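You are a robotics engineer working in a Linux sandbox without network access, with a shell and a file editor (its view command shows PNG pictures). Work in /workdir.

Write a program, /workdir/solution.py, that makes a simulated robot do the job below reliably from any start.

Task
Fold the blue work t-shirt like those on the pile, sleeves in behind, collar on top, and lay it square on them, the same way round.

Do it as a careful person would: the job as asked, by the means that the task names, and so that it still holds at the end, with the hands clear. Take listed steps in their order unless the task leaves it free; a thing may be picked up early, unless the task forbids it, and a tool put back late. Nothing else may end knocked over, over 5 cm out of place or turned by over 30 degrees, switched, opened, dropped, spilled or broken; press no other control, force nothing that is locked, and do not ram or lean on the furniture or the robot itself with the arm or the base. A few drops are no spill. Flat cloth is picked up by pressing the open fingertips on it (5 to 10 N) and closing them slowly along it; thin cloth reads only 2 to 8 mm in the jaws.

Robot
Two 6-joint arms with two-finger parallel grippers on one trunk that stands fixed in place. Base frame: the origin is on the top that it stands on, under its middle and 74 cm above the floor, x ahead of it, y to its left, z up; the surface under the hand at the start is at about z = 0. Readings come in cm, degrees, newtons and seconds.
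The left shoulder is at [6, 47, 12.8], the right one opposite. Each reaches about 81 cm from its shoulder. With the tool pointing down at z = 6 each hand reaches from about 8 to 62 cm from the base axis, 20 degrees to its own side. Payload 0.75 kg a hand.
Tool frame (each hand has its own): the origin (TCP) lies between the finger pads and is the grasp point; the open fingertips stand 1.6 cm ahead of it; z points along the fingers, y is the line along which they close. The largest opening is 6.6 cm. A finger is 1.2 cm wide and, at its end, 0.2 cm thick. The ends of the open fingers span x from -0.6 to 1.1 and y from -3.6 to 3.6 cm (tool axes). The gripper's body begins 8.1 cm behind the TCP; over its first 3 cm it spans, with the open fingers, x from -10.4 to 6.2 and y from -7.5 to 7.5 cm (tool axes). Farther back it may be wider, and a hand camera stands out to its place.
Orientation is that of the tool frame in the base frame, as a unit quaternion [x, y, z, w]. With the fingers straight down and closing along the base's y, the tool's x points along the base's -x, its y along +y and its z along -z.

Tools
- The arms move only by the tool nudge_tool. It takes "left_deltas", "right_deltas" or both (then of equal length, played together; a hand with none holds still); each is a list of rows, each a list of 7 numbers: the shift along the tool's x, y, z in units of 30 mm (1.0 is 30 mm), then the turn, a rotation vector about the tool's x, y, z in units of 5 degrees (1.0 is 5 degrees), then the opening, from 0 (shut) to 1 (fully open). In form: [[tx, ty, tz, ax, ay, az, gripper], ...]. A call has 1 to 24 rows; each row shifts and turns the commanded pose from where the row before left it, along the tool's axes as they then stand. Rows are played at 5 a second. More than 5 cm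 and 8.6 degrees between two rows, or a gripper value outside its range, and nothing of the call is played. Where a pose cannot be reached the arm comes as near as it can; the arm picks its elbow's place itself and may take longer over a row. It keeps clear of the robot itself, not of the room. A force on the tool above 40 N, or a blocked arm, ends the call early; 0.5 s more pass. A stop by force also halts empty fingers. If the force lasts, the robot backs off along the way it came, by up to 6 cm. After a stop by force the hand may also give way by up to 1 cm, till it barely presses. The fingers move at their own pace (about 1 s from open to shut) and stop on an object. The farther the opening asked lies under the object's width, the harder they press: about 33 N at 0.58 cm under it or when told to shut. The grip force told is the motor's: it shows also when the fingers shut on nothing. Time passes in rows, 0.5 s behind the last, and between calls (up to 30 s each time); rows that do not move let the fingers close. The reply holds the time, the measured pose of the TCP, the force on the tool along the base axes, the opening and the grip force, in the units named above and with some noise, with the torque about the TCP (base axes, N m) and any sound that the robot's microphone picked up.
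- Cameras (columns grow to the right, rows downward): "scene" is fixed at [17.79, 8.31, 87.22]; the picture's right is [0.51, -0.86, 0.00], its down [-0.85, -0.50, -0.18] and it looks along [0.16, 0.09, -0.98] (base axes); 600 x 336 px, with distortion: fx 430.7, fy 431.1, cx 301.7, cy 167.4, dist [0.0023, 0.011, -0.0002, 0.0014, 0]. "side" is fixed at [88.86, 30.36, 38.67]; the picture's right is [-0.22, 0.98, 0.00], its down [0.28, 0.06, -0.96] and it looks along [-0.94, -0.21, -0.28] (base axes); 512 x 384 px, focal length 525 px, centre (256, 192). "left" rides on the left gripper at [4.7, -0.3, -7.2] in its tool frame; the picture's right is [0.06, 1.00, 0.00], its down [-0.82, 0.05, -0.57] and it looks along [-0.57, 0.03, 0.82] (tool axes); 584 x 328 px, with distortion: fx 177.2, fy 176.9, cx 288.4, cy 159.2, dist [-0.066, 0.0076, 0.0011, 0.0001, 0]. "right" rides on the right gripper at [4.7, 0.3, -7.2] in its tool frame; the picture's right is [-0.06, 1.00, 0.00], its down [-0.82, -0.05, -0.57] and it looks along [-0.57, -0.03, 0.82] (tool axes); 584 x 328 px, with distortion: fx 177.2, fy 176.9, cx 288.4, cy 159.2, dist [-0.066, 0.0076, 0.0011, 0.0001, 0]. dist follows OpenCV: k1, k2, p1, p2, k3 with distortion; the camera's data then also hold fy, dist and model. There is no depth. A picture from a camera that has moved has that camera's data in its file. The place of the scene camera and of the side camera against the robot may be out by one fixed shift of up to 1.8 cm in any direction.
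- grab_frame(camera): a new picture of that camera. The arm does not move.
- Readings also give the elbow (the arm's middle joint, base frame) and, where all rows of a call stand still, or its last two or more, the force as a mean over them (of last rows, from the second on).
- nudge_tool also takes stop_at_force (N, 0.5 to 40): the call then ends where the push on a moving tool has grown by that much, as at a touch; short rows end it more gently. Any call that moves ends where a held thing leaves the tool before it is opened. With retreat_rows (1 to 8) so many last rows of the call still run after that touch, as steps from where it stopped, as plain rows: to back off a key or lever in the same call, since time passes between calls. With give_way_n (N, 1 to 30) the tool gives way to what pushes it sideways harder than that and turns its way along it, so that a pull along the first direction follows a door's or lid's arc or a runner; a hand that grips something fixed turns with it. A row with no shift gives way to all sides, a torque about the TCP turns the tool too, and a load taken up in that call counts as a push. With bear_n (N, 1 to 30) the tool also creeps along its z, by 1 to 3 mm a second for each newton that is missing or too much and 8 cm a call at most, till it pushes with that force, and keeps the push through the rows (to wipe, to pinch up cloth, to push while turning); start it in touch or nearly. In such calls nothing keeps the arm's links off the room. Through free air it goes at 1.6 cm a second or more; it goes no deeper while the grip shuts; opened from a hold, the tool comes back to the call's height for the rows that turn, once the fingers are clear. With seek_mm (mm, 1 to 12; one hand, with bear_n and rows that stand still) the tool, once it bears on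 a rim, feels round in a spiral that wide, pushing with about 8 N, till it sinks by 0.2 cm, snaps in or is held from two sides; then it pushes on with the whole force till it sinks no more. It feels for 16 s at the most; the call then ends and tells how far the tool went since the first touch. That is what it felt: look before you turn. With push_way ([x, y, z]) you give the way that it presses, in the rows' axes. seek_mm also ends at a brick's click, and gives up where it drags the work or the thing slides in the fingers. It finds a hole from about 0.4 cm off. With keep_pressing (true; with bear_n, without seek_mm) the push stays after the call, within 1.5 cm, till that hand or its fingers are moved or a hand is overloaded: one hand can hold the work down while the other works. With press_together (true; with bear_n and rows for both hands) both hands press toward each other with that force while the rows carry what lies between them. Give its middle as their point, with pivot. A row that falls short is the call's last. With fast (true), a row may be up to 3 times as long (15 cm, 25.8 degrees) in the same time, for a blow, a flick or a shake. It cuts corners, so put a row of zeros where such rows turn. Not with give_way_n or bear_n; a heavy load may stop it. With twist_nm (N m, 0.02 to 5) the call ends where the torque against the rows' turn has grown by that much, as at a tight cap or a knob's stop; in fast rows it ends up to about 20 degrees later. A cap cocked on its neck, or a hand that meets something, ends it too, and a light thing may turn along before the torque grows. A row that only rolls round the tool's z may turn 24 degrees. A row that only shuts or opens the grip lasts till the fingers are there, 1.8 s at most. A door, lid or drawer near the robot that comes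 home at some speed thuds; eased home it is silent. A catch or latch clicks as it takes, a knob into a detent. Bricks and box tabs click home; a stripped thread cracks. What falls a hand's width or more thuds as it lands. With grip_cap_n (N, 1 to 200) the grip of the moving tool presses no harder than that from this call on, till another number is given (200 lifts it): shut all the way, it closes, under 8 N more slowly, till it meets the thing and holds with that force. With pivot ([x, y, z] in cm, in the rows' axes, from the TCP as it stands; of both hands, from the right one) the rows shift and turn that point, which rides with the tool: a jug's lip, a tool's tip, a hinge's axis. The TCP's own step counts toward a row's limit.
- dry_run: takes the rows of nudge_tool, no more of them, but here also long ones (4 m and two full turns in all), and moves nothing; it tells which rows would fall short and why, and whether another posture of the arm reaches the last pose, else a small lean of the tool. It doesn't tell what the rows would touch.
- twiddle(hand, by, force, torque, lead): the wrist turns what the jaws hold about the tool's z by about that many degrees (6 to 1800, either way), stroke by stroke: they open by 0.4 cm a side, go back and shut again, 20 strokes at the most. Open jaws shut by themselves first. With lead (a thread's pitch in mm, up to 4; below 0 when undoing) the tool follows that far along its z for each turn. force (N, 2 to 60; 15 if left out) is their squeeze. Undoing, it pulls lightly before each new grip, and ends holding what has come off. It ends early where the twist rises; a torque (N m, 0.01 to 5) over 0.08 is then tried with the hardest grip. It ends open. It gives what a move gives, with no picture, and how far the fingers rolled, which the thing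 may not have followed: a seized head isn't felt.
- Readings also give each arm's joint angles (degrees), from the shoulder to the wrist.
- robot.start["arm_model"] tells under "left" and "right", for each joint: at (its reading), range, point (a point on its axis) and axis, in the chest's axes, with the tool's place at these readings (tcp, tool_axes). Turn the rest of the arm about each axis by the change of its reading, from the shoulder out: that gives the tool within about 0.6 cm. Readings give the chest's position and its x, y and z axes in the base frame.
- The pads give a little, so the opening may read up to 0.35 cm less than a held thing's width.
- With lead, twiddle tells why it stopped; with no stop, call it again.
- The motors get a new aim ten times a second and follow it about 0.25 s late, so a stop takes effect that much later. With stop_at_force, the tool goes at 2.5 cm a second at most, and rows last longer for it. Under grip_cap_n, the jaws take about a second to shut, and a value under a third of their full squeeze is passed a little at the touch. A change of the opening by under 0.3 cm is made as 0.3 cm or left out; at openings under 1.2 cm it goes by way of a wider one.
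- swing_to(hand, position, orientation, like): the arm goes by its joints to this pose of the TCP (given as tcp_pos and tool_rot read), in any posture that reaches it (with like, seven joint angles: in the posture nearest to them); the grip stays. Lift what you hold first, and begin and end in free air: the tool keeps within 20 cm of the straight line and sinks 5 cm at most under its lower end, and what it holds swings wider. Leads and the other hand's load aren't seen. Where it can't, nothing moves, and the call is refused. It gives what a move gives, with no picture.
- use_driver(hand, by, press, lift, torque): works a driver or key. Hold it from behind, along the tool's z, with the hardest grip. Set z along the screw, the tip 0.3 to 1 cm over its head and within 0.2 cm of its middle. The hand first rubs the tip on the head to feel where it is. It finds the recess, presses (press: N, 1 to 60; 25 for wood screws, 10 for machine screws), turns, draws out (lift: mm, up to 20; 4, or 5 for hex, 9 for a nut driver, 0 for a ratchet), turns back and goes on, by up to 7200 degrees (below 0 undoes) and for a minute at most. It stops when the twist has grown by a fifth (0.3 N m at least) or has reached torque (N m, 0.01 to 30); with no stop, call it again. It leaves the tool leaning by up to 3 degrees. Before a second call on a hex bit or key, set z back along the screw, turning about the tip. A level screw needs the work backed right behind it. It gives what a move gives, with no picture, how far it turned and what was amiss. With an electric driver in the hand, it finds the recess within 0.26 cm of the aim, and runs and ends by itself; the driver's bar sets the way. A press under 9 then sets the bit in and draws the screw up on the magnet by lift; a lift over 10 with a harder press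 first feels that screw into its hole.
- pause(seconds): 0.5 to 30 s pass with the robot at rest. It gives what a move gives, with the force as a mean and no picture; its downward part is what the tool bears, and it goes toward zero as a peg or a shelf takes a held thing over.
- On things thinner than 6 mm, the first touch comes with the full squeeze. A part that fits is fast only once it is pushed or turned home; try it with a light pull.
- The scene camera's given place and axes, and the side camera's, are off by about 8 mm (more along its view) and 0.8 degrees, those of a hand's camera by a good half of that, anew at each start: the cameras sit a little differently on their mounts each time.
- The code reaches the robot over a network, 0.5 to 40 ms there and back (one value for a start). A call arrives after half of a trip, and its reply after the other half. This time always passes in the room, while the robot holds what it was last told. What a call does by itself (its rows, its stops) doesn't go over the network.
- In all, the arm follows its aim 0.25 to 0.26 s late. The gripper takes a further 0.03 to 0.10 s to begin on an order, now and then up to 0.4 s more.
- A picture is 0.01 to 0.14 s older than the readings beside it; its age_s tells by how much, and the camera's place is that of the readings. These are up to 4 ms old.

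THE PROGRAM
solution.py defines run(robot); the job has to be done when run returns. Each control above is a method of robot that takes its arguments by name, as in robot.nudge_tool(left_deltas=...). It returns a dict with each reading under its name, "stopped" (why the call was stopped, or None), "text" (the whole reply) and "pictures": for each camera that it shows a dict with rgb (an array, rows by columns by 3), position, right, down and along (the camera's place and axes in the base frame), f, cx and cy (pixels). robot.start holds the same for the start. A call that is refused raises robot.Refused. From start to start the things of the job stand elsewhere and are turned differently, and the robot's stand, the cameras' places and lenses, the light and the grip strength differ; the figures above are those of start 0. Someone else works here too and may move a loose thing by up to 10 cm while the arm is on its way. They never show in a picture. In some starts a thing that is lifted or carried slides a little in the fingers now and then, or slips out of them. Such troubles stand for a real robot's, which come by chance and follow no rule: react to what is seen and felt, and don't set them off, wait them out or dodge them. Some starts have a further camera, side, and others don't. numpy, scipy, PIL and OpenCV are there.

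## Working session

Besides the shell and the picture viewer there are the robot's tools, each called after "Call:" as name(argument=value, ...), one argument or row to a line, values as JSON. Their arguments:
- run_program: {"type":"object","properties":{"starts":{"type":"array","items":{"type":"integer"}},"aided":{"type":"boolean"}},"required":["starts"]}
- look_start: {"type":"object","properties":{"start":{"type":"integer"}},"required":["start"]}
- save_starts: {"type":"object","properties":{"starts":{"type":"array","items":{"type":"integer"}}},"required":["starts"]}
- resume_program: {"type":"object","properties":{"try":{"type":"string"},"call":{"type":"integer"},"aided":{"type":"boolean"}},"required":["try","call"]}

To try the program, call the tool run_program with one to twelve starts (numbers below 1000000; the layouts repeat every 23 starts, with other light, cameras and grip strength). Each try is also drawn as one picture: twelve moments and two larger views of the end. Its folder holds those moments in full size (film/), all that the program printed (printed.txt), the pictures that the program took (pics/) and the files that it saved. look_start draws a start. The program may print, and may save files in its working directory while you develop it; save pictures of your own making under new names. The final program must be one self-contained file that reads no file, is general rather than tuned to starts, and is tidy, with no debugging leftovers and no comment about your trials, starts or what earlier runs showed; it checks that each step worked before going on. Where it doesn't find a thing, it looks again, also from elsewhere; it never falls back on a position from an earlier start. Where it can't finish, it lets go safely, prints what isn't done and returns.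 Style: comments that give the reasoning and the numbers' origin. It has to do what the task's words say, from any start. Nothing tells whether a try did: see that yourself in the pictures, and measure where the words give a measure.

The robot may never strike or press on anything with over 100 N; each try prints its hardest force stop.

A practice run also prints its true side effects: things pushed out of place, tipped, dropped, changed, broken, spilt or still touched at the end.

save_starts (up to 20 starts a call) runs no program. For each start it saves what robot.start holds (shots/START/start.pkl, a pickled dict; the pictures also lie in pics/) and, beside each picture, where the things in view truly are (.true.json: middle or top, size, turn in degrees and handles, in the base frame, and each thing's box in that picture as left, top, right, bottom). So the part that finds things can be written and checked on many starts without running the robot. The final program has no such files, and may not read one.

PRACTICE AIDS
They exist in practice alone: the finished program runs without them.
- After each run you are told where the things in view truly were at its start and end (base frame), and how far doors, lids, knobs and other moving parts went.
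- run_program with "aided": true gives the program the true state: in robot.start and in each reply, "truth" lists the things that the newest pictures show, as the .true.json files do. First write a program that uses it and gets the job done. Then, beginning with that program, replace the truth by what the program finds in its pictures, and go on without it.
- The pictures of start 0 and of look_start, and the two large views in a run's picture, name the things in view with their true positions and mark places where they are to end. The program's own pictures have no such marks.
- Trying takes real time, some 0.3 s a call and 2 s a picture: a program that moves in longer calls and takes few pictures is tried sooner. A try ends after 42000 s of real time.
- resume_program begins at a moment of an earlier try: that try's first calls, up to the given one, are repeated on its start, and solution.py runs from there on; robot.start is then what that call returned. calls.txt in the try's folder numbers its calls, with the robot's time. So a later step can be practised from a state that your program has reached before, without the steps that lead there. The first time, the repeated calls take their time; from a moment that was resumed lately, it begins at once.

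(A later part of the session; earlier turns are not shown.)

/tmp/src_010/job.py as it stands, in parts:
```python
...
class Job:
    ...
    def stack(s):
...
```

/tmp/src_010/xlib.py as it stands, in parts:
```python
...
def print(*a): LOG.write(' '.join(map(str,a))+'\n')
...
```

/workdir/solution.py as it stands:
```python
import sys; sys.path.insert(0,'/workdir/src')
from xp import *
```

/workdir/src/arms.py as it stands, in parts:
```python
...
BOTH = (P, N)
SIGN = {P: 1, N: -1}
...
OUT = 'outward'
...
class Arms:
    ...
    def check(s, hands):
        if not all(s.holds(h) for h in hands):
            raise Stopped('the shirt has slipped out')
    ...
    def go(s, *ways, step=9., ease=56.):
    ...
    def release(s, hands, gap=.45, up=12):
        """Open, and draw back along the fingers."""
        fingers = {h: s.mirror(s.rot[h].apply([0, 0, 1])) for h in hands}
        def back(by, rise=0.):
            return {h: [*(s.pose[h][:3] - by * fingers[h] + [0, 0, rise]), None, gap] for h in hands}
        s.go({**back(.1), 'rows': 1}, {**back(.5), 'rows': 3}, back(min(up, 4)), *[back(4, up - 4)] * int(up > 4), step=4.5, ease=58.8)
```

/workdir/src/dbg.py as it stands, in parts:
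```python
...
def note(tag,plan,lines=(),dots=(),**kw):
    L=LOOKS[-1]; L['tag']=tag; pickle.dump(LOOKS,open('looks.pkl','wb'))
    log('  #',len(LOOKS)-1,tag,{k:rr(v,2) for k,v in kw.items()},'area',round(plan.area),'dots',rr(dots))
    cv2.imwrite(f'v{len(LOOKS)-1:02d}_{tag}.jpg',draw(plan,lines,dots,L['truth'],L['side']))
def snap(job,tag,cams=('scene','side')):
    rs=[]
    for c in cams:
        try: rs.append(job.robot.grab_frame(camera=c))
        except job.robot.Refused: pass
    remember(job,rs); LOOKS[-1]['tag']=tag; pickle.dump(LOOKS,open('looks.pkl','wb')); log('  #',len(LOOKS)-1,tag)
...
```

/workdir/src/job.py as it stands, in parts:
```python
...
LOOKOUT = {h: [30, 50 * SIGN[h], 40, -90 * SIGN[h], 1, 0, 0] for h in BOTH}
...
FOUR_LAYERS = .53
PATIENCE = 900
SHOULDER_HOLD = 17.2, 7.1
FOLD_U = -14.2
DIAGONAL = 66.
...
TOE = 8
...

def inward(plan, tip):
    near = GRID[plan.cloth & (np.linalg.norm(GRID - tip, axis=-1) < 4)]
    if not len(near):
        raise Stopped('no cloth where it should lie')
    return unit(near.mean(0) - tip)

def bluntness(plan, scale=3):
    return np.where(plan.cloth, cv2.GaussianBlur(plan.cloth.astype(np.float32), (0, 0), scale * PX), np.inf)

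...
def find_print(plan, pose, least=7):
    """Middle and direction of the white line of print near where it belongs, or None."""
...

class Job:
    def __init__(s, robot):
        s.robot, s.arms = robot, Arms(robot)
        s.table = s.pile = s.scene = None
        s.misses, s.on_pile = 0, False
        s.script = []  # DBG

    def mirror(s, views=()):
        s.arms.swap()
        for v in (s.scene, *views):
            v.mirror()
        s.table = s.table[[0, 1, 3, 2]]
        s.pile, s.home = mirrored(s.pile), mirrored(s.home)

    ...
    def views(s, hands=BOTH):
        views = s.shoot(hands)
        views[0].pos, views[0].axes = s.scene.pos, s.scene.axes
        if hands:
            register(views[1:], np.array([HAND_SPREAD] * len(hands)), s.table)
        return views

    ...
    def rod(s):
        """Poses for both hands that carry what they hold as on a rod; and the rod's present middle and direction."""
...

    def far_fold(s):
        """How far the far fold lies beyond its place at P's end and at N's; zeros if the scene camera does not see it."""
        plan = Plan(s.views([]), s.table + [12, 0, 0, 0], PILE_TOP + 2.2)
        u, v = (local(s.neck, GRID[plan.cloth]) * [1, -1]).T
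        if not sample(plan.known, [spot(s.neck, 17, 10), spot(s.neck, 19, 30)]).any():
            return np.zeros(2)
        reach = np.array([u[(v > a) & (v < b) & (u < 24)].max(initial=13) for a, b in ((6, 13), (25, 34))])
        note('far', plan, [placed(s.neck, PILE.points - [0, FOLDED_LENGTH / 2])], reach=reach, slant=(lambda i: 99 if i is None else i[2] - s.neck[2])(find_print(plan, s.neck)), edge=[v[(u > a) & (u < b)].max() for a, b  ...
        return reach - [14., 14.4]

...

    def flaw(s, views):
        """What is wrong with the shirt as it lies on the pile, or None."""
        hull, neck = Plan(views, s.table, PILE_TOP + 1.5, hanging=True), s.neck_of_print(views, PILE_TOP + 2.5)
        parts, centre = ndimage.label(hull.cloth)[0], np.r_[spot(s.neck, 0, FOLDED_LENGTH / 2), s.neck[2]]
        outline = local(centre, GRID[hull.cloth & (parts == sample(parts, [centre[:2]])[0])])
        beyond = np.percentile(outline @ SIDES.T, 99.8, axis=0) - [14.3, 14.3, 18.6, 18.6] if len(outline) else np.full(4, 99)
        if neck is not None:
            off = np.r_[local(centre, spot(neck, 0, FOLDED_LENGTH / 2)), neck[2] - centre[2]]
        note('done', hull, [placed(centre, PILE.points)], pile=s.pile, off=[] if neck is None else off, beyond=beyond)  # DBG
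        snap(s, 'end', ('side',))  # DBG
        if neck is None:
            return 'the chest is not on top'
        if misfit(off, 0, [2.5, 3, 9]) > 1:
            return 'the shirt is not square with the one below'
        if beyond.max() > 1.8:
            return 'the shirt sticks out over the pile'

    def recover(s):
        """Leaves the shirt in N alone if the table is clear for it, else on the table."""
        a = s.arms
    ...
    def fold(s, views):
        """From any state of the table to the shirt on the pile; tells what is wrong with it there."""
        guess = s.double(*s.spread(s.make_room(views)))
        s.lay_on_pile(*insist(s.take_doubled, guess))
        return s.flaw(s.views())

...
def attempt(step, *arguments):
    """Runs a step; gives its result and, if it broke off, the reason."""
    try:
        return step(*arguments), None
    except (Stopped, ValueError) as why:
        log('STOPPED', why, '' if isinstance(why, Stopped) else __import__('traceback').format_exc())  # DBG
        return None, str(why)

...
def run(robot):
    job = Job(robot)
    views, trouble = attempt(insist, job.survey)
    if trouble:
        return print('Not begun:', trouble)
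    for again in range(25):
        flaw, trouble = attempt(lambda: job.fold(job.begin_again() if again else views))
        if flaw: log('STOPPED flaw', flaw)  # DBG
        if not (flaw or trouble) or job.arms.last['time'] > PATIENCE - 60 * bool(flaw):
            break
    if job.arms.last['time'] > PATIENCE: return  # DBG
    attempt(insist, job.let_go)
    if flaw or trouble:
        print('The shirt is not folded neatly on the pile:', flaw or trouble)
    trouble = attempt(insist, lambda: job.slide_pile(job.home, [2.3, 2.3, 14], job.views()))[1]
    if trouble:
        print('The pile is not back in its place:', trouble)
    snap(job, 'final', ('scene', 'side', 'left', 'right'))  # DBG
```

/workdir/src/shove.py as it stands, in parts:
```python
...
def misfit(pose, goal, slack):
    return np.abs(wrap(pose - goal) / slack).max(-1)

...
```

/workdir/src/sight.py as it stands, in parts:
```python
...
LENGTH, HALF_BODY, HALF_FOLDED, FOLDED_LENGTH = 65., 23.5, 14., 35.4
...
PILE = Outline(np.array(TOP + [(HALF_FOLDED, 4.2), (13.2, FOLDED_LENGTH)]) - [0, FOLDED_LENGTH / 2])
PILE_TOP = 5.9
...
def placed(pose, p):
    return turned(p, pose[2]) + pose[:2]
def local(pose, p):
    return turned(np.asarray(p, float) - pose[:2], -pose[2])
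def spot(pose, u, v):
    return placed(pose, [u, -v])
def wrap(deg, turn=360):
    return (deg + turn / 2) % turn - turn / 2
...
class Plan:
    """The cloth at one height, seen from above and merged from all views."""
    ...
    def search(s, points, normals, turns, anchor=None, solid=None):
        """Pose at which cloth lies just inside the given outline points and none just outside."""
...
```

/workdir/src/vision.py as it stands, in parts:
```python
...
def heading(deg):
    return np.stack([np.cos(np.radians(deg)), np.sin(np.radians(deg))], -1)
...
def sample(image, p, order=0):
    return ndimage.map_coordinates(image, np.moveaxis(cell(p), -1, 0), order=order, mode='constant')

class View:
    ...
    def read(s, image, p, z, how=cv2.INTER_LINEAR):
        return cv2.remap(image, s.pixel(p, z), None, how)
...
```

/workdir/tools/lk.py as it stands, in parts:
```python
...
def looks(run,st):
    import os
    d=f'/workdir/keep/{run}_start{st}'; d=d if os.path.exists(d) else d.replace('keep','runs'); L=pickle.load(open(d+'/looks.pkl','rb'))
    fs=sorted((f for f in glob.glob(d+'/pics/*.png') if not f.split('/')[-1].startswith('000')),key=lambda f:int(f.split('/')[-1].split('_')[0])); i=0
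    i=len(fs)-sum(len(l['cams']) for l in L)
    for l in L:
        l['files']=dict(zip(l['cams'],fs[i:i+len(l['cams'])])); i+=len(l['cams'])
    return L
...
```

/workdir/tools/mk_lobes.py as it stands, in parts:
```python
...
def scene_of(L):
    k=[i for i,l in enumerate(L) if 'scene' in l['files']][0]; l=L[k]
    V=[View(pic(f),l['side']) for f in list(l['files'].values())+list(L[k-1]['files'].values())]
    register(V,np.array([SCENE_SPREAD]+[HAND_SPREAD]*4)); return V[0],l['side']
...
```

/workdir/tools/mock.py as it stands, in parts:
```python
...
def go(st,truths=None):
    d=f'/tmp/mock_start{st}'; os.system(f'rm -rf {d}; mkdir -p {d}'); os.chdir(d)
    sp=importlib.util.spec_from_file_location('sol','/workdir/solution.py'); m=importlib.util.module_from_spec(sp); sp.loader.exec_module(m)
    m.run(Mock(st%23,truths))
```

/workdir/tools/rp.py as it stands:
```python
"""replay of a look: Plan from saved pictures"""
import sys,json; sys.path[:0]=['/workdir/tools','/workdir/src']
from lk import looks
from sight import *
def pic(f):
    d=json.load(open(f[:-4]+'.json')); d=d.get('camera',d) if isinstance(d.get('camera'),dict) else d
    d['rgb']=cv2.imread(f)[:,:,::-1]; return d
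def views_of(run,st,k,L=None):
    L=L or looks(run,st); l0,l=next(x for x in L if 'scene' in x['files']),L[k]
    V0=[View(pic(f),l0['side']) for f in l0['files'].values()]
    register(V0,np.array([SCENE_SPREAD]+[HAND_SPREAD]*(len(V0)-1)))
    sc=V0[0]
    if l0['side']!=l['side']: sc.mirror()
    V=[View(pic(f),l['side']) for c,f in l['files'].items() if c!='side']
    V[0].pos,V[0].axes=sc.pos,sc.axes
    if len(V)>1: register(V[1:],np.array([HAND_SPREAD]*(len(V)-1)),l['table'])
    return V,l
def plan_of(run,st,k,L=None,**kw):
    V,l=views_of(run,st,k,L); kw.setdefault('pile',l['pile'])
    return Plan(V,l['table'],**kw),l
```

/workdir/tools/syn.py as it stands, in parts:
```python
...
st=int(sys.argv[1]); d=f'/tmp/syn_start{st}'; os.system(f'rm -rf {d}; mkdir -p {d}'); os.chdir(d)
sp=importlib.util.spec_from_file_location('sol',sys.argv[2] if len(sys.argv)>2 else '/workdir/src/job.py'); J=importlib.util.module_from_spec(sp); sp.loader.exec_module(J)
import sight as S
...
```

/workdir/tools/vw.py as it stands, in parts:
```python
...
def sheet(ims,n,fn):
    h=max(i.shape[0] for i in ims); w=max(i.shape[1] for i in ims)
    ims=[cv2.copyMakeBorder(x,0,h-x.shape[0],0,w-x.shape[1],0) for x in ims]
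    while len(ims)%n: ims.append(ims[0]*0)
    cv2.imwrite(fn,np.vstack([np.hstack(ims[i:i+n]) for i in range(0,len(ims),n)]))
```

```bash
cd /workdir; cat tools/ear.py; python tools/ear.py 024 025 2>&1 | cut -c1-200; cat tools/st.py
```

```text
import sys,pickle,numpy as np,re,glob
sys.path.insert(0,'/workdir/src')
from sight import local,wrap
for d in sorted(sum((glob.glob(f'/workdir/keep/{r}_start*') for r in sys.argv[1:]),[])):
    L=pickle.load(open(d+'/looks.pkl','rb')); log=open(d+'/log.txt').read()
    slab=None
    for i,l in enumerate(L):
        t=l['truth']
        if 'slab2' in t or 'slab2.0' in t: slab=t.get('slab2',t.get('slab2.0'))
        if l['tag']=='done' and slab:
            pre=log[:log.index(f'# {i} done')]
            hold=(['?']+re.findall(r'# hold (.*)',pre))[-1]; db=re.findall(r"doubled .*'length': ([\d.]+).*'ink': (\[.*?\]).*'left': (\[.*?\]), 'right': (\[.*?\])",pre)[-1]
            p=np.r_[slab['centre'][:2],slab['yaw']]; te=t['tee']; sd=l['side']
            f=lambda q:np.round(local(p,np.array(q)[:2])*[sd,1],1).tolist()
            c=sorted([f(q) for q in te['corners']],key=lambda q:(q[1]<0,q[0]))
            print(d[14:].replace('start',''),'AB'[sd<0],hold,'L',db[0],'R',np.round(eval(db[3]),0)[1:],'| top',te['top_z'],'neck',f(te['neck']),'c',str(c).replace(' ',''))
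024_47 A 0.76 0.81 [-14.2, -7.0] [-14.2, -31.2] L 33.47 R [30. 24.] | top 11.1 neck [0.4, 15.9] c [[-13.5,15.5],[13.9,14.5],[-11.1,-17.6],[14.0,-17.5]]
024_48 B 0.62 0.62 [-14.2, -10.3] [-14.2, -32.1] L 35.6 R [28. 24.] | top 12.3 neck [0.5, 15.0] c [[-13.3,15.3],[15.0,11.5],[-13.8,-16.9],[15.4,-17.0]]
024_55 A 0.74 0.52 [-14.2, -9.5] [-14.2, -33.2] L 33.59 R [30. 23.] | top 9.8 neck [-2.5, 17.0] c [[-16.6,13.1],[12.0,16.1],[-13.0,-18.3],[16.0,-14.6]]
024_56 A 0.7 0.61 [-14.2, -8.2] [-14.2, -33.1] L 34.52 R [28. 23.] | top 10.3 neck [0.4, 15.6] c [[-13.7,14.4],[12.1,13.4],[-12.6,-18.3],[17.9,-15.7]]
024_58 B 0.64 0.48 [-14.2, -7.4] [-14.2, -31.6] L 34.15 R [30. 24.] | top 12.0 neck [0.1, 15.0] c [[-12.9,15.7],[14.1,13.0],[-13.0,-16.5],[14.4,-14.1]]
024_60 B 0.78 0.72 [-14.2, -9.3] [-14.2, -32.4] L 35.17 R [29. 24.] | top 11.2 neck [1.1, 15.2] c [[-12.6,14.7],[13.9,13.3],[-13.2,-16.9],[15.2,-17.2]]
024_62 A 0.7 0.63 [-14.2, -7.9] [-14.2, -33.7] L 34.2 R [24. 22.] | top 11.3 neck [0.1, 15.6] c [[-13.8,13.7],[13.7,12.2],[-13.8,-18.2],[18.2,-15.9]]
024_62 A 0.65 0.63 [-14.2, -12.2] [-14.2, -34.1] L 35.24 R [37. 23.] | top 10.5 neck [0.2, 14.0] c [[-14.9,13.2],[14.0,14.0],[-13.8,-17.8],[15.9,-16.5]]
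025_69 A 0.64 0.7 [-14.2, -8.7] [-14.2, -33.7] L 34.84 R [24. 23.] | top 11.8 neck [-1.4, 14.7] c [[-15.8,12.5],[13.4,13.4],[-14.1,-19.6],[13.5,-16.9]]
025_71 B 0.88 0.36 [-14.2, -14.3] [-14.2, -35.3] L 36.26 R [26. 23.] | top 12.3 neck [0.9, 14.2] c [[-10.2,14.2],[14.2,10.7],[-13.3,-19.2],[10.2,-15.6]]
025_76 A 0.73 0.42 [-14.2, -9.3] [-14.2, -34.0] L 34.73 R [39. 23.] | top 12.0 neck [-0.2, 16.2] c [[-16.5,12.6],[13.6,13.7],[-13.2,-19.2],[13.0,-16.1]]
025_81 B 0.65 0.87 [-14.2, -9.8] [-14.2, -32.2] L 35.37 R [30. 24.] | top 10.2 neck [0.8, 15.5] c [[-10.4,16.8],[14.1,13.1],[-12.7,-16.8],[14.2,-17.9]]
025_86 A 0.63 0.46 [-14.2, -9.3] [-14.2, -32.4] L 34.98 R [31. 24.] | top 12.0 neck [1.7, 14.8] c [[-14.3,14.5],[13.9,12.3],[-11.3,-16.9],[11.9,-19.0]]
025_87 B 0.59 0.65 [-14.2, -8.7] [-14.2, -31.6] L 34.75 R [30. 24.] | top 9.7 neck [1.3, 16.0] c [[-13.2,15.6],[14.5,13.1],[-12.4,-16.1],[13.4,-18.6]]
# st.py run starts: one line of events per start
import sys,re
for st in sys.argv[2:]:
    out=[];t=0
    for l in open(f'/workdir/runs/{sys.argv[1]}_start{st}/log.txt'):
        m=re.match(r't=([\d.]+)',l)
        if m: t=float(m[1]); continue
        if m:=re.search(r'# span ([\d.]+)',l): out.append('s'+m[1].split('.')[0])
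        elif m:=re.search(r"# \d+ lobe\d.*'share': ([\d.]+)",l): out.append('L'+m[1])
        elif m:=re.search(r"# \d+ laid.*'shares': (\[[^]]*\]), 'ink': (\[[^]]*\]), 'near': (\[[^]]*\])",l): out.append(f'LAID@{t:.0f}'+''.join(m.groups()).replace(' ',''))
        elif m:=re.search(r"# \d+ (\w+)",l):
            if m[1] not in('hang','above','reverse','down','end','laidb'): out.append(m[1]+(f'@{t:.0f}' if m[1] in('heap','doubled','done') else ''))
        elif l.startswith('STOPPED'): out.append('!['+re.sub(r'stopped in row \d+ ','',l[8:].strip())[:42]+']')
        elif '# shove' in l: out.append('p')
    print(st,' '.join(out),f'END@{t:.0f}\n')
```

```bash
cd /workdir; ls keep | tail -20; ls keep/027*; cat tools/mk_lobes.py | head -40; cat tools/lk.py; cat tools/vw.py
```

```text
024_start52
024_start55
024_start56
024_start58
024_start60
024_start62
025_start69
025_start70
025_start71
025_start72
025_start73
025_start76
025_start78
025_start81
025_start82
025_start86
025_start87
025_start91
026_start86
027_start86
calls.txt
film
film.png
log.txt
looks.pkl
pics
printed.txt
solution.py
v01_doubled.jpg
v01_ready.jpg
v05_far.jpg
v09_far.jpg
v13_far.jpg
v17_far.jpg
v21_far.jpg
v22_done.jpg
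v25_done.jpg
import sys,glob,pickle,copy; sys.path[:0]=['/workdir/tools','/workdir/src']
from rp import *
def scene_of(L):
    k=[i for i,l in enumerate(L) if 'scene' in l['files']][0]; l=L[k]
    V=[View(pic(f),l['side']) for f in list(l['files'].values())+list(L[k-1]['files'].values())]
    register(V,np.array([SCENE_SPREAD]+[HAND_SPREAD]*4)); return V[0],l['side']
if __name__=='__main__':
  out=[]
  for d in sorted(glob.glob('/workdir/keep/02[345]_start*')):
    run,st=d[14:].split('_start'); L=looks(run,st); sc,s0=scene_of(L)
    for k,l in enumerate(L):
        if l['tag']=='lobe2' and 'scene' in l['files']:
            for m in (1,-1):
                sd=l['side']*m; v=View(pic(l['files']['scene']),l['side'])
                v.pos,v.axes=sc.pos,sc.axes
                if sd!=s0: v.mirror()
                tb=l['table'] if m>0 else l['table'][[0,1,3,2]]; pl=l['pile'] if m>0 else mirrored(l['pile'])
                p=Plan([v],tb,pile=pl); p.views=None; rgb=p.rgb; p.rgb=None
                held=l['pose']['N'][:2] if m>0 else l['pose']['P'][:2]*[1,-1]
                te=l['truth'].get('tee'); tr=np.array(te['own_corners']+[te['neck']])*[1,sd,1] if te else None
                out.append(dict(id=f'{run}_{st}_{k}_{m}',cloth=np.packbits(p.cloth),known=np.packbits(p.known),held=held,truth=tr,jpg=cv2.imencode('.jpg',np.clip(rgb*300,0,255).astype(np.uint8)[:,:,::-1])[1]))
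  pickle.dump(out,open('/workdir/out/lobes.pkl','wb')); print(len(out))
import pickle,glob,re,sys; sys.path[:0]=['/workdir/tools','/workdir/src']
from vw import *
def looks(run,st):
    import os
    d=f'/workdir/keep/{run}_start{st}'; d=d if os.path.exists(d) else d.replace('keep','runs'); L=pickle.load(open(d+'/looks.pkl','rb'))
    fs=sorted((f for f in glob.glob(d+'/pics/*.png') if not f.split('/')[-1].startswith('000')),key=lambda f:int(f.split('/')[-1].split('_')[0])); i=0
    i=len(fs)-sum(len(l['cams']) for l in L)
    for l in L:
        l['files']=dict(zip(l['cams'],fs[i:i+len(l['cams'])])); i+=len(l['cams'])
    return L
if __name__=='__main__':
    # lk.py run tags cams ncols width [crop l,t,r,b fractions] starts
    run,tags,cams,n,w,crop=sys.argv[1],sys.argv[2].split(','),sys.argv[3].split(','),int(sys.argv[4]),int(sys.argv[5]),list(map(float,sys.argv[6].split(','))); ims=[]
    for st in sys.argv[7:]:
        for c in cams:
            for k,l in enumerate(looks(run,st)):
                if l['tag'] in tags and c in l['files']:
                    im=cv2.imread(l['files'][c]); H,W=im.shape[:2]; im=im[int(crop[1]*H):int(crop[3]*H),int(crop[0]*W):int(crop[2]*W)]
                    im=np.clip(im*(200/np.percentile(im,97)),0,255).astype(np.uint8)
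                    im=cv2.resize(im,(w,int(w*im.shape[0]/im.shape[1])),interpolation=cv2.INTER_AREA); cv2.putText(im,f"{st} {k} {l['tag']}",(3,14),0,.5,(0,0,255),1); ims.append(im)
    print(len(ims)); sheet(ims,n,'/workdir/out/a.png')
import json, numpy as np, cv2, glob
def load(f):
    p=json.load(open(f[:-4]+'.json')); p={k:(np.array(v) if isinstance(v,list) else v) for k,v in p.items()}
    p['rgb']=cv2.imread(f)[:,:,::-1].copy(); return p
def proj(p,P):
    R=np.array([p['right'],p['down'],p['along']]); q=(np.atleast_2d(P)-p['position'])@R.T
    x=q[:,0]/q[:,2];y=q[:,1]/q[:,2]; r=x*x+y*y
    d=p.get('dist',[0]*5); k=1+d[0]*r+d[1]*r*r
    o=np.c_[p['f']*x*k+p['cx'],p.get('fy',p['f'])*y*k+p['cy']]; o[(q[:,2]<1)|(r>6)]=-99
    return o
def plane(p,o,du,dv,nu,nv,s):
    g=np.mgrid[0:int(nv*s),0:int(nu*s)].astype(float)/s
    P=np.array(o)+g[1].reshape(-1,1)*du+g[0].reshape(-1,1)*dv
    px=proj(p,P).reshape(*g[0].shape,2).astype(np.float32)
    return cv2.remap(p['rgb'][:,:,::-1],px[...,0],px[...,1],cv2.INTER_CUBIC)
def top(p,x0=70,x1=0,y0=45,y1=-45,s=10,z=0.5,grid=10,gain=1.3):
    im=plane(p,[x0,y0,z],np.array([0,-1,0]),np.array([-1,0,0]),y0-y1,x0-x1,s)
    im=np.clip(im*gain,0,255).astype(np.uint8)
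    if grid:
        for x in range(-30,90,grid):
            for y in range(-100,101,grid): cv2.circle(im,(int((y0-y)*s),int((x0-x)*s)),3 if x*y==0 else 1,(0,0,255),-1)
    return im
def sheet(ims,n,fn):
    h=max(i.shape[0] for i in ims); w=max(i.shape[1] for i in ims)
    ims=[cv2.copyMakeBorder(x,0,h-x.shape[0],0,w-x.shape[1],0) for x in ims]
    while len(ims)%n: ims.append(ims[0]*0)
    cv2.imwrite(fn,np.vstack([np.hstack(ims[i:i+n]) for i in range(0,len(ims),n)]))
```

```bash
cd /workdir; cat > tools/wr.py <<'E'
import sys,glob,pickle,re; sys.path[:0]=['/workdir/tools','/workdir/src']
from rp import *
from mk_lobes import scene_of
from vw import sheet
ims=[]
for d in sorted(glob.glob('/workdir/keep/02[5678]_start*')):
    run,st=d[14:].split('_start'); L=looks(run,st)
    if not any(l['tag']=='far' for l in L): continue
    sc,s0=scene_of(looks('025',st)); log=open(d+'/log.txt').read()
    neck=None
    for k,l in enumerate(L):
        if l['tag']=='far':
            m=re.search(rf"# {k} far .*'neck': (\[.*?\])",log) or re.search(r"ready .*'neck': (\[.*?\])",log)
            neck=np.array(eval(m[1]))
            v=View(pic(l['files']['scene']),l['side']); v.pos,v.axes=sc.pos,sc.axes
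            if l['side']!=s0: v.mirror()
            g=np.stack(np.meshgrid(np.arange(-20,20,.125),-np.arange(-4,40,.125)),-1)
            im=v.read(v.rgb,placed(neck,g).astype(np.float32),PILE_TOP+2.2)
            b=im[...,2]; b=b/np.median(b[100:250,140:230])
            im=cv2.cvtColor(np.clip((b-.5)*255*1.0,0,255).astype(np.uint8),cv2.COLOR_GRAY2BGR)
            cv2.putText(im,f'{run} {st} {k}',(3,14),0,.5,(0,0,255),1); ims.append(cv2.resize(im,None,fx=.85,fy=.85))
sheet(ims,6,'/workdir/out/a.png'); print(len(ims))
E
python tools/wr.py
```

```text
21
```

View /workdir/out/a.png

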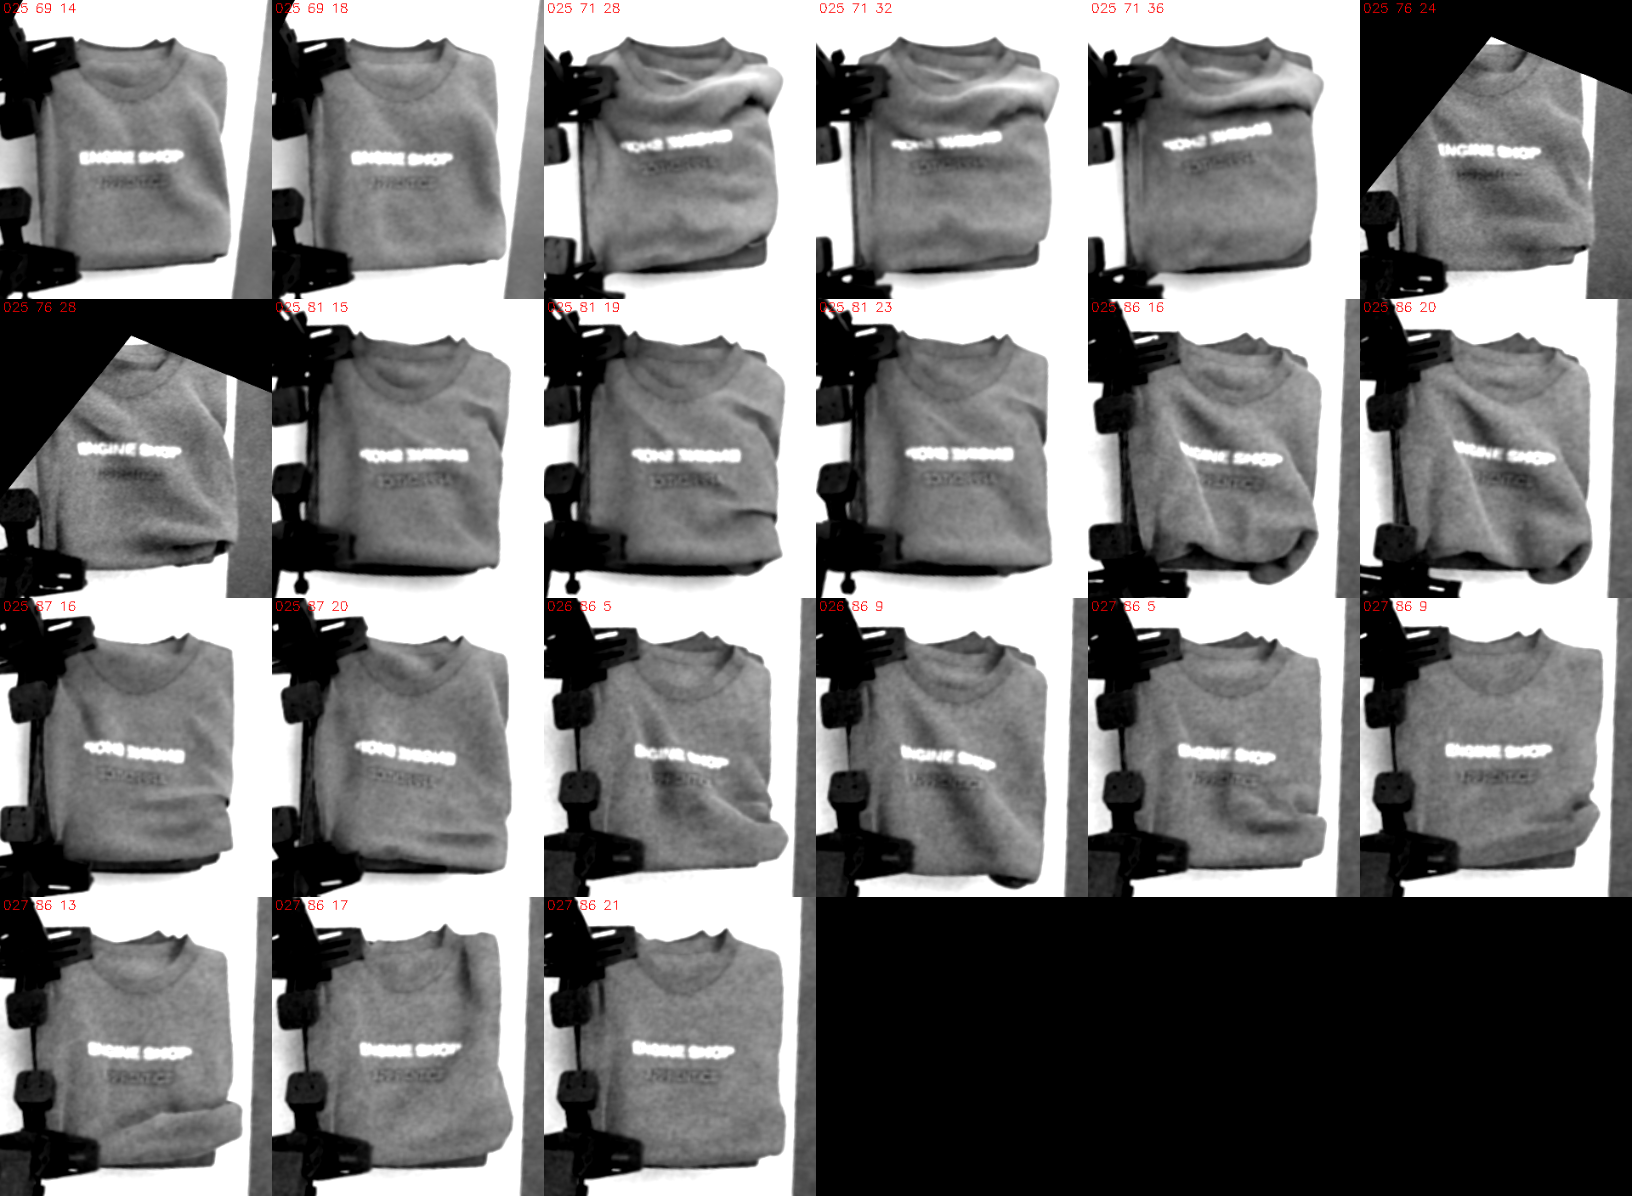

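```bash
cd /workdir; cat > tools/wr2.py <<'E'
import sys,glob,pickle,re; sys.path[:0]=['/workdir/tools','/workdir/src']
from rp import *
from mk_lobes import scene_of
from vw import sheet
ims=[]
def rough(plan,neck):
    u,v=np.moveaxis(local(neck,GRID)*[1,-1],-1,0)
    top=plan.cloth&(plan.distance<-1)&(u>-6)&(u<12.5)&(v>9)&(v<33)
    ink=ndimage.binary_dilation(top&(plan.rgb[...,0]>1.4*np.median(plan.rgb[top,0])),iterations=3)
    top&=~ink
    shade=np.log(plan.rgb[...,2]+1e-3)*top
    fine,coarse=(cv2.GaussianBlur(shade.astype(np.float32),(0,0),s*PX)/(cv2.GaussianBlur(top.astype(np.float32),(0,0),s*PX)+1e-6) for s in (.5,3))
    d=(fine-coarse)*top
    return d,top
for d in sorted(glob.glob('/workdir/keep/02[5678]_start*')):
    run,st=d[14:].split('_start'); L=looks(run,st)
    if not any(l['tag']=='far' for l in L): continue
    sc,s0=scene_of(looks('025',st)); log=open(d+'/log.txt').read()
    for k,l in enumerate(L):
        if l['tag']=='far':
            m=re.search(rf"# {k} far .*'neck': (\[.*?\])",log) or re.search(r"ready .*'neck': (\[.*?\])",log)
            neck=np.array(eval(m[1]))
            v=View(pic(l['files']['scene']),l['side']); v.pos,v.axes=sc.pos,sc.axes
            if l['side']!=s0: v.mirror()
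            p=Plan([v],l['table']+[12,0,0,0],PILE_TOP+2.2); dd,top=rough(p,neck)
            ink=find_print(p,neck)
            print(run,st,k,np.round([dd[top].std(),*np.percentile(np.abs(dd[top]),[90,97])],3),round(top.sum()/16), np.round([*local(neck,ink[:2]),ink[2]-neck[2]],1))
            g=np.stack(np.meshgrid(np.arange(-20,20,.2),-np.arange(-4,40,.2)),-1)
            im=cv2.cvtColor(np.clip(128+sample(dd,placed(neck,g),1)*700,0,255).astype(np.uint8),cv2.COLOR_GRAY2BGR)
            cv2.putText(im,f'{run} {st} {k}',(3,14),0,.5,(0,0,255),1); ims.append(im)
sheet(ims,7,'/workdir/out/a.png')
E
python tools/wr2.py 2>&1 | grep -v '# ink'
```

```text
Traceback (most recent call last):
  File "/workdir/tools/wr2.py", line 26, in <module>
    ink=find_print(p,neck)
        ^^^^^^^^^^
NameError: name 'find_print' is not defined. Did you mean: 'find_pile'?
```

View /workdir/out/a.png

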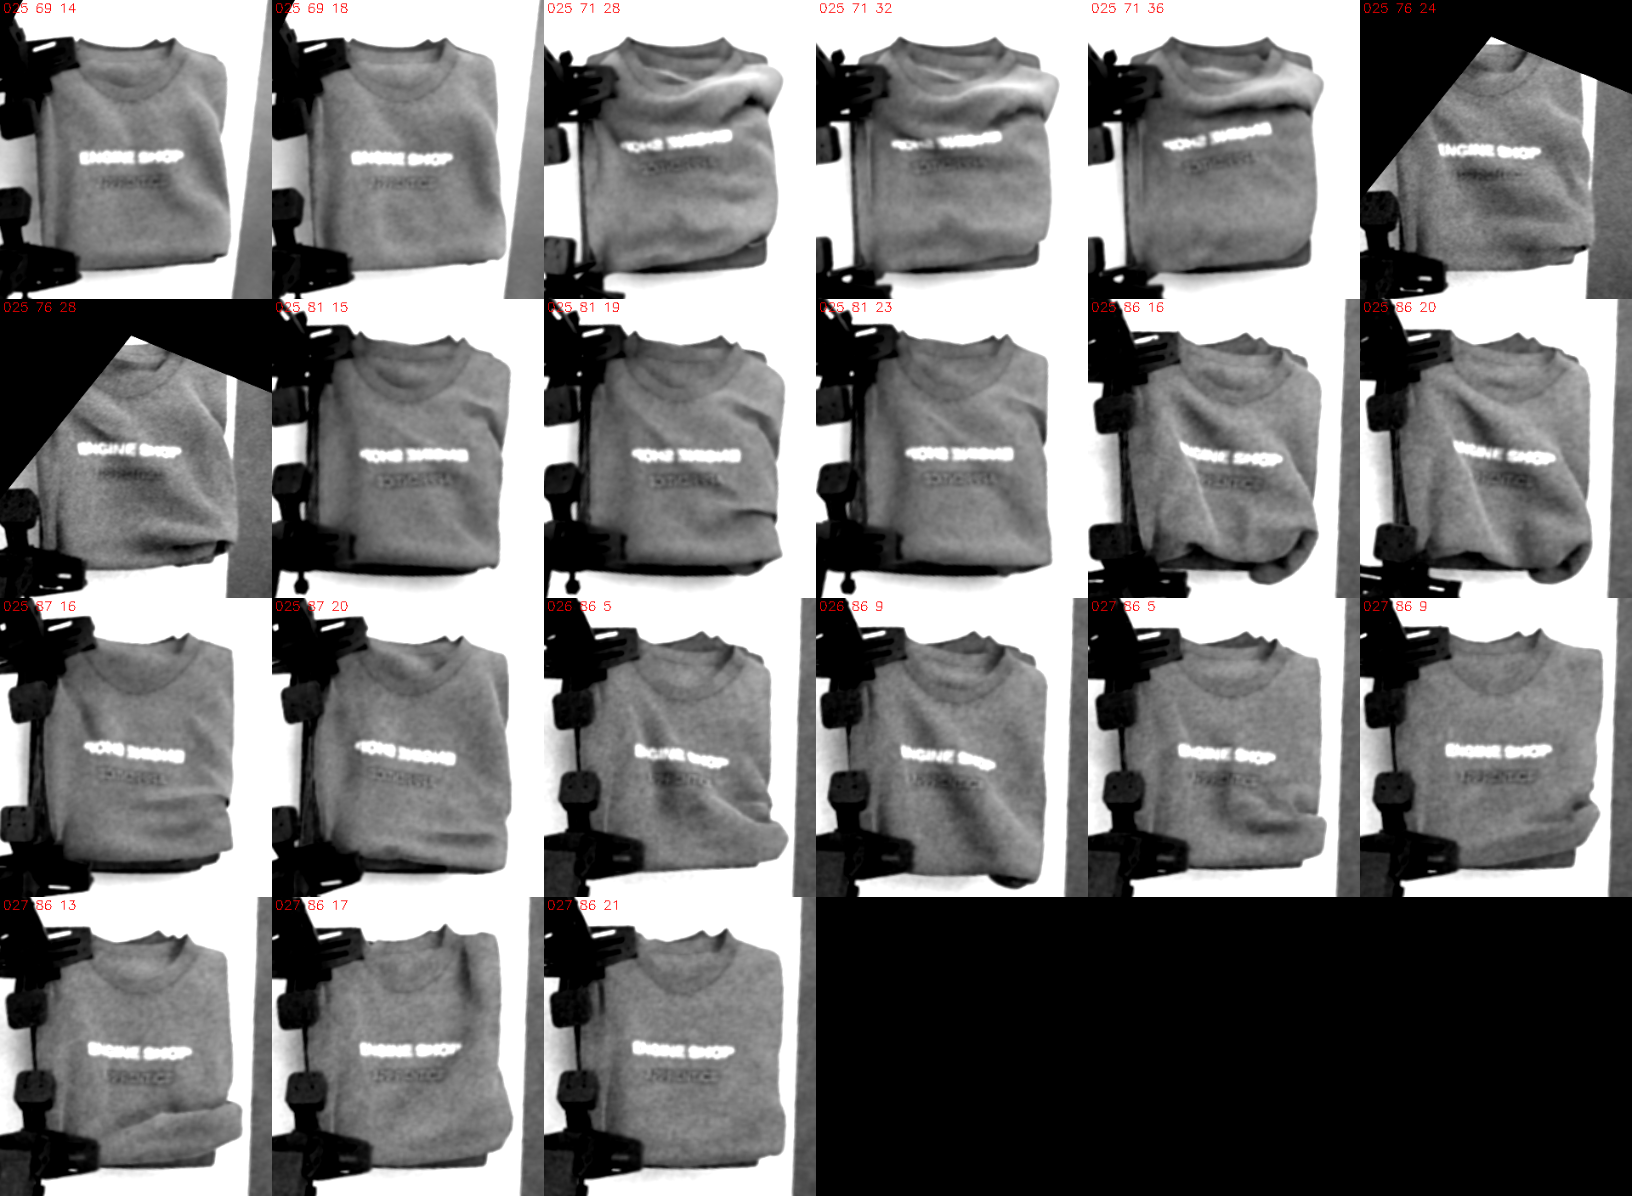

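```bash
cd /workdir; sed -i 's/^from vw import sheet/from vw import sheet\nimport os; os.chdir("\/tmp")\nfrom job import find_print/' tools/wr2.py; python tools/wr2.py 2>&1 | grep -v '# ink'
```

```text
025 69 14 [0.046 0.084 0.104] 358 [ -0.9 -19.    1.1]
025 69 18 [0.039 0.063 0.088] 364 [ -1.2 -19.2  -0.9]
025 71 28 [0.08  0.122 0.17 ] 354 [ -0.1 -16.6   6.9]
025 71 32 [0.069 0.105 0.166] 356 [ -0.6 -16.6   4.9]
025 71 36 [0.083 0.147 0.235] 347 [ -0.8 -16.   10.2]
025 76 24 [0.057 0.092 0.111] 360 [ -1.3 -18.2  -2.2]
025 76 28 [0.079 0.114 0.202] 359 [ -1.2 -18.1  -2. ]
025 81 15 [0.041 0.067 0.088] 353 [  0.9 -19.    0.4]
025 81 19 [0.051 0.073 0.117] 355 [  1.  -19.   -0.7]
025 81 23 [0.037 0.059 0.073] 354 [  1.3 -18.7  -0.7]
025 86 16 [0.081 0.109 0.184] 357 [  0.9 -18.9  -5.6]
025 86 20 [0.077 0.123 0.174] 364 [  1.1 -18.7  -7. ]
025 87 16 [0.038 0.067 0.085] 362 [ -0.1 -18.5  -6.9]
025 87 20 [0.034 0.055 0.087] 362 [ -0.2 -18.7  -8.4]
026 86 5 [0.051 0.085 0.12 ] 362 [  0.1 -19.3  -8.1]
026 86 9 [0.059 0.098 0.131] 368 [ -0.7 -19.6  -7.4]
027 86 5 [0.049 0.078 0.12 ] 365 [  0.2 -18.9  -4.7]
027 86 9 [0.034 0.055 0.076] 355 [  0.2 -18.4  -0. ]
027 86 13 [0.036 0.054 0.09 ] 358 [  0.4 -18.7  -2.4]
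027 86 17 [0.038 0.057 0.084] 358 [ -0.  -18.5   0.7]
027 86 21 [0.022 0.032 0.047] 359 [  0.3 -18.6  -2.6]
```

```bash
cd /workdir; cat tools/ed.py; cat > /tmp/e.py <<'E'
import sys; sys.path.insert(0,'/workdir/tools')
import re
f='/workdir/src/job.py'; t=open(f).read()
def rep(a,b):
    global t
    assert t.count(a)==1,(t.count(a),a); t=t.replace(a,b)
def between(a,b,new):
    global t
    i=t.index(a); j=t.index(b,i); t=t[:i]+new+t[j:]
rep("        s.script = []  # DBG\n","")
rep("class Job:","""def roughness(plan, neck):
    \"\"\"How much the shading varies over the top of the folded shirt, its print left out.\"\"\"
    u, v = np.moveaxis(local(neck, GRID) * [1, -1], -1, 0)
    top = plan.cloth & (plan.distance < -1) & (u > -6) & (u < 12.5) & (v > 9) & (v < 33)
    if top.sum() < 100 * PX**2:
        return 0.
    red, shade = plan.rgb[..., 0], np.log(plan.rgb[..., 2] + 1e-3)
    top &= ~ndimage.binary_dilation(top & (red > 1.4 * np.median(red[top])), iterations=3)
    fine, coarse = (blurred(shade * top, scale)[top] / blurred(top, scale)[top] for scale in (.5, 3))
    return (fine - coarse).std()

class Job:""")
rep("def inward(plan, tip):","""def blurred(image, scale):
    return cv2.GaussianBlur(image.astype(np.float32), (0, 0), scale * PX)

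def inward(plan, tip):""")
rep("cv2.GaussianBlur(plan.cloth.astype(np.float32), (0, 0), scale * PX), np.inf)","blurred(plan.cloth, scale), np.inf)")
between("    def far_fold(s):","    def flaw(s, views):",'''    def judge_lay(s):
        """How far the far fold lies beyond its place at P's end and at N's, the print's slant and the roughness; 0 for what is not in view."""
        plan = Plan(s.views([]), s.table + [12, 0, 0, 0], PILE_TOP + 2.2)
        u, v = (local(s.neck, GRID[plan.cloth]) * [1, -1]).T
        reach = np.array([u[(v > a) & (v < b) & (u < 24)].max(initial=13) for a, b in ((6, 13), (25, 34))])
        seen, ink = sample(plan.known, [spot(s.neck, 17, 10), spot(s.neck, 19, 30)]).any(), find_print(plan, s.neck)
        note('far', plan, [placed(s.neck, PILE.points - [0, FOLDED_LENGTH / 2])], reach=reach, slant=99 if ink is None else ink[2] - s.neck[2], rough=100 * roughness(plan, s.neck), neck=s.neck)  # DBG
        return (reach - [14., 14.4]) * seen, 0 if ink is None else ink[2] - s.neck[2] + 1.5, roughness(plan, s.neck)

    def lay_on_pile(s, pose, goal):
        a = s.arms
        line, middle, held = s.rod()
        turn, v = held + wrap(goal[2] - pose[2]), -local(pose, middle)[1]
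        aside, dip, apart = np.array([.3, -3.5]), 1.5, np.linalg.norm(a.pose[P][:2] - a.pose[N][:2])
        def over(w, z, share, lean=0.):
            skew = turn + share * np.degrees((aside[1] - aside[0]) / apart)
            way = line(spot(goal, 0, v) + (w + share * aside.mean()) * heading(turn - 90), PILE_TOP + z, skew, 1.3, TOE, lean)
            for h in BOTH:
                way[h][2] += SIGN[h] * share * dip / 2
            return way
        lifted = [line(middle + out * heading(held - 90), z, held, 1.3, TOE) for out, z in ((0, 10), (9, 40), (10, 56))]
        s.on_pile = True
        for count in range(6):
            log('  # lay', count, rr(aside), rr(dip))  # DBG
            a.go(*lifted, over(-7.3, 51, 1), {'rows': 4}, step=4.5, ease=58.5)
            a.check(BOTH)
            snap(s, 'above', ('side',))  # DBG
            a.go(over(2.8, 42, 1), over(13, 33, 1), {'rows': 1}, step=3.5, ease=58.5)
            try:
                a.go(over(3, 23, .5, 10), over(-3.3, 11.5, 0, 25), over(-9.2, 5, 0, 32), over(-13.2, 2.8, 0, 32), {'rows': 1}, step=3.5, ease=58.5)
            except Stopped as why:
                log('STOPPED down', why)  # DBG
                if max(a.pose[h][2] for h in BOTH) > PILE_TOP + 6:
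                    raise
            beyond, slant, rough = s.judge_lay()
            if max(*np.abs(beyond) / .9, abs(slant) / 3, rough / .042) < 1 + .17 * count:
                break
            lower = np.clip(dip - .7 * slant * (abs(slant) > 1.5), -3, 6) - dip
            aside, dip = np.clip(aside - 1.3 * (beyond + [.4 * lower, 0]), -10, 4), dip + lower
            lifted = over(-11, 8, 0, 28), over(-4, 26, .5, 5), over(-7.3, 53, 1)
        a.release(BOTH)

    def pat(s):
        """Presses the far fold flat."""
        def at(v, z):
            return {P: [*spot(s.neck, 11, v), PILE_TOP + z, OUT, .6, 0, 0]}
        s.arms.go({P: [None, None, 25], N: LOOKOUT[N]}, at(32, 14))
        snap(s, 'before', ('scene', 'side'))  # DBG
        for v in 32, 21, 10:
            s.arms.go(at(v, 8), at(v, 5), {**at(v, 1.6), 'step': 2}, {'rows': 2}, at(v, 8))

''')
rep("""        note('done', hull, [placed(centre, PILE.points)], pile=s.pile, off=[] if neck is None else off, beyond=beyond)  # DBG""",
"""        rough = roughness(Plan(views[:1], s.table + [12, 0, 0, 0], PILE_TOP + 2.2), s.neck)
        note('done', hull, [placed(centre, PILE.points)], pile=s.pile, off=[] if neck is None else off, beyond=beyond, rough=100 * rough)  # DBG""")
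rep("""        if misfit(off, 0, [2.5, 3, 9]) > 1:""","""        if misfit(off, [0, 0, -1.5], [2.3, 2.5, 7]) > 1:""")
rep("""            return 'the shirt sticks out over the pile'
""","""            return 'the shirt sticks out over the pile'
        if rough > .075:
            return 'the shirt is creased'
""")
rep("""        return s.flaw(s.views())""","""        attempt(s.pat)
        return s.flaw(s.views())""")
rep("PATIENCE = 900\n","PATIENCE = 900\nPATIENCE = 640  # DBG\n")
rep("job.arms.last['time'] > PATIENCE - 60 * bool(flaw)","job.arms.last['time'] > PATIENCE - 200 * bool(flaw)")
open(f,'w').write(t)
E
python /tmp/e.py
cat > tools/build.py <<'E'
# build.py [dbg]: one self-contained solution.py from src/
import sys,re,os,subprocess
dbg='dbg' in sys.argv
def body(n):
    t=open(f'/workdir/src/{n}.py').read()
    t=re.sub(r'(?m)^(from (vision|sight|arms|shove|dbg) import \*|import sight as S).*\n','',t)
    if not dbg:
        t=re.sub(r'(?m)^.*# DBG.*\n','',t)
        t=re.sub(r'(except Stopped) as why:\n(?=(?!\s+if .left the tool))',r'\1:\n',t)
    return t.strip('\n')+'\n'
parts=[body(n) for n in ('vision','sight','arms','shove','job')]
if dbg: parts.insert(2,body('dbg').replace('S.cell','cell'))
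out='\n\n'.join(parts)
open('/workdir/solution.py','w').write(out)
print(len(out.split('\n')),'lines'); compile(out,'solution.py','exec')
E
python tools/build.py dbg; sed -n 1,200p tools/syn.py | head -70
```

```text
class Ed:
    def __init__(s,p): s.p=p; s.s=open(p).read()
    def rep(s,a,b):
        assert s.s.count(a)==1,(s.s.count(a),a); s.s=s.s.replace(a,b)
    def between(s,a,b,new):
        i=s.s.index(a); j=s.s.index(b,i); s.s=s.s[:i]+new+s.s[j:]
    def save(s): open(s.p,'w').write(s.s)
1299 lines
"""scripted stand-in with rendered polygons: catches coding errors only.  syn.py START [module]"""
import sys,importlib.util; sys.path[:0]=['/workdir/tools','/workdir/src']
from mock import *
import cv2
st=int(sys.argv[1]); d=f'/tmp/syn_start{st}'; os.system(f'rm -rf {d}; mkdir -p {d}'); os.chdir(d)
sp=importlib.util.spec_from_file_location('sol',sys.argv[2] if len(sys.argv)>2 else '/workdir/src/job.py'); J=importlib.util.module_from_spec(sp); sp.loader.exec_module(J)
import sight as S
J.PATIENCE=2000
class W: pile=None; shirt=None; ink=None; z=.4; job=None
def inside(poly,p):
    m=S.filled(poly).astype(np.uint8); q=S.cell(p).astype(np.float32)[...,::-1].copy(); return cv2.remap(m,q,None,cv2.INTER_NEAREST)>0
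def bar(pose,v): return S.placed(pose,np.array([[-8,-v-.9],[7,-v-.9],[7,-v+.9],[-8,-v+.9]]))
class M(Mock):
    def grab_frame(s,camera):
        if camera=='side': raise s.Refused('no')
        p=dict(s.start['pictures'][camera])
        if camera!='scene':
            R0=Rot.from_quat(s.start[camera+'_tool_rot']); R=Rot.from_quat(s.s[camera+'_tool_rot'])*R0.inv()
            p['position']=R.apply(np.array(p['position'])-s.start[camera+'_tcp_pos'])+s.s[camera+'_tcp_pos']
            for k in('right','down','along'): p[k]=R.apply(np.array(p[k]))
        h,w=p['rgb'].shape[:2]; K=np.array([[p['f'],0,p['cx']],[0,p.get('fy',p['f']),p['cy']],[0,0,1.]])
        xy=cv2.undistortPoints(np.mgrid[:h,:w][::-1].transpose(1,2,0).reshape(-1,1,2).astype(float),K,np.array(p.get('dist',[0]*5),float)).reshape(h,w,2)
        r=np.dstack([xy,np.ones((h,w))])@np.array([p['right'],p['down'],p['along']]); o=np.array(p['position'])
        at=lambda z:o[:2]+r[...,:2]*((o[2]-z)/np.maximum(-r[...,2:],.02))
        im=np.zeros((h,w,3),np.uint8); im[:]=(110,75,60); g=at(0)
        im[(g[...,0]<W.far)&(g[...,0]>-15)&(abs(g[...,1])<80)]=(190,188,182)
        for c in S.PLATES: im[inside(c+11.04*S.heading(np.arange(22.5,360,45)),g)]=(35,35,35)
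        for z in (.6,2.4,4.2,5.6): im[inside(S.placed(W.pile,S.PILE.corners),at(z))]=(55,68,100)
        nk=np.r_[S.spot(W.pile,0,-17.7),W.pile[2]]
        im[inside(bar(nk,18.4),at(5.9))]=(200,200,200); im[inside(bar(nk,22),at(5.9))]=(190,150,60)
        if W.shirt is not None: im[inside(W.shirt,at(W.z))]=(55,68,100)
        if W.ink is not None: im[inside(W.ink,at(W.z))]=(200,200,200)
        p['rgb']=im; s.s['time']+=.1
        return {'pictures':{camera:p}}
r=M(st); t=[t for t in r.truth if t['name'].startswith('folded')][0]; W.pile=np.r_[t['centre'][:2],t['yaw']]; W.far=59.3 if W.pile[1]>0 else 73
def put(poly,ink=None,z=.4):
    m=[1,W.job.arms.side if W.job else 1]; W.shirt=None if poly is None else poly*m; W.ink=None if ink is None else ink*m; W.z=z
heap=lambda c:np.array(c)+S.heading(np.arange(0,360,45))*np.array([13,7]*4)[:,None]
put(heap([36,-15*np.sign(W.pile[1])]))
count={}
def hook(name,before=None,after=None):
    f=getattr(J.Job,name)
    def g(s,*a,**k):
        W.job=s; n=count[name]=count.get(name,0)+1; print(name,n,round(r.s['time']),end='; ',flush=True)
        if before: before(s,n)
        out=f(s,*a,**k)
        if after: after(s,n)
        return out
    setattr(J.Job,name,g)
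def pushed(s,n): W.pile=s.pile.copy() if s.arms.side>0 else S.mirrored(s.pile)
hook('push_pile',after=pushed)
hook('take_tail',before=lambda s,n:put(heap([30,-12])))
def lobe(s,n):
    pose=np.array([0,0,48.]); pose[:2]=s.arms.at('N')[:2]-S.turned([-21.5,-63],48)+[6,0]
    if n==1: put(heap([45,0]))
    elif n==2: put(None)
    else: put(S.placed(pose,S.SHIRT.corners),None if n==3 else bar(pose,18.4))
hook('find_shoulder',before=lobe)
def laid(s,n):
    pose=np.array([32,32,0.]); put(S.placed(pose,S.SHIRT.corners),None if n==1 else bar(pose,18.4))
hook('lay',after=laid)
def other(s,n):
    pose=np.array([54,33,0.]); put(S.placed(pose,np.minimum(S.SHIRT.corners,[17,99])),bar(pose,18.4) if n>1 else None)
hook('change_sides',before=other)
def doubled(s,n):
    pose=np.array([41.5,0,-23.]); put(S.placed(pose,np.maximum(S.SHIRT.corners,[-99,-35.3])),bar(pose,18.4))
hook('double',after=doubled)
hook('lay_on_pile',after=lambda s,n:put(heap(s.pile[:2]+[6,-12]),None,7.4) if n==1 else put(None))
hook('put_down',after=lambda s,n:put(heap([30,-20*np.sign(s.pile[1])])))
for k in('far_fold','hang_by_side','free_tip','take_off_pile','recover','take_corner','flaw'): hook(k)
```

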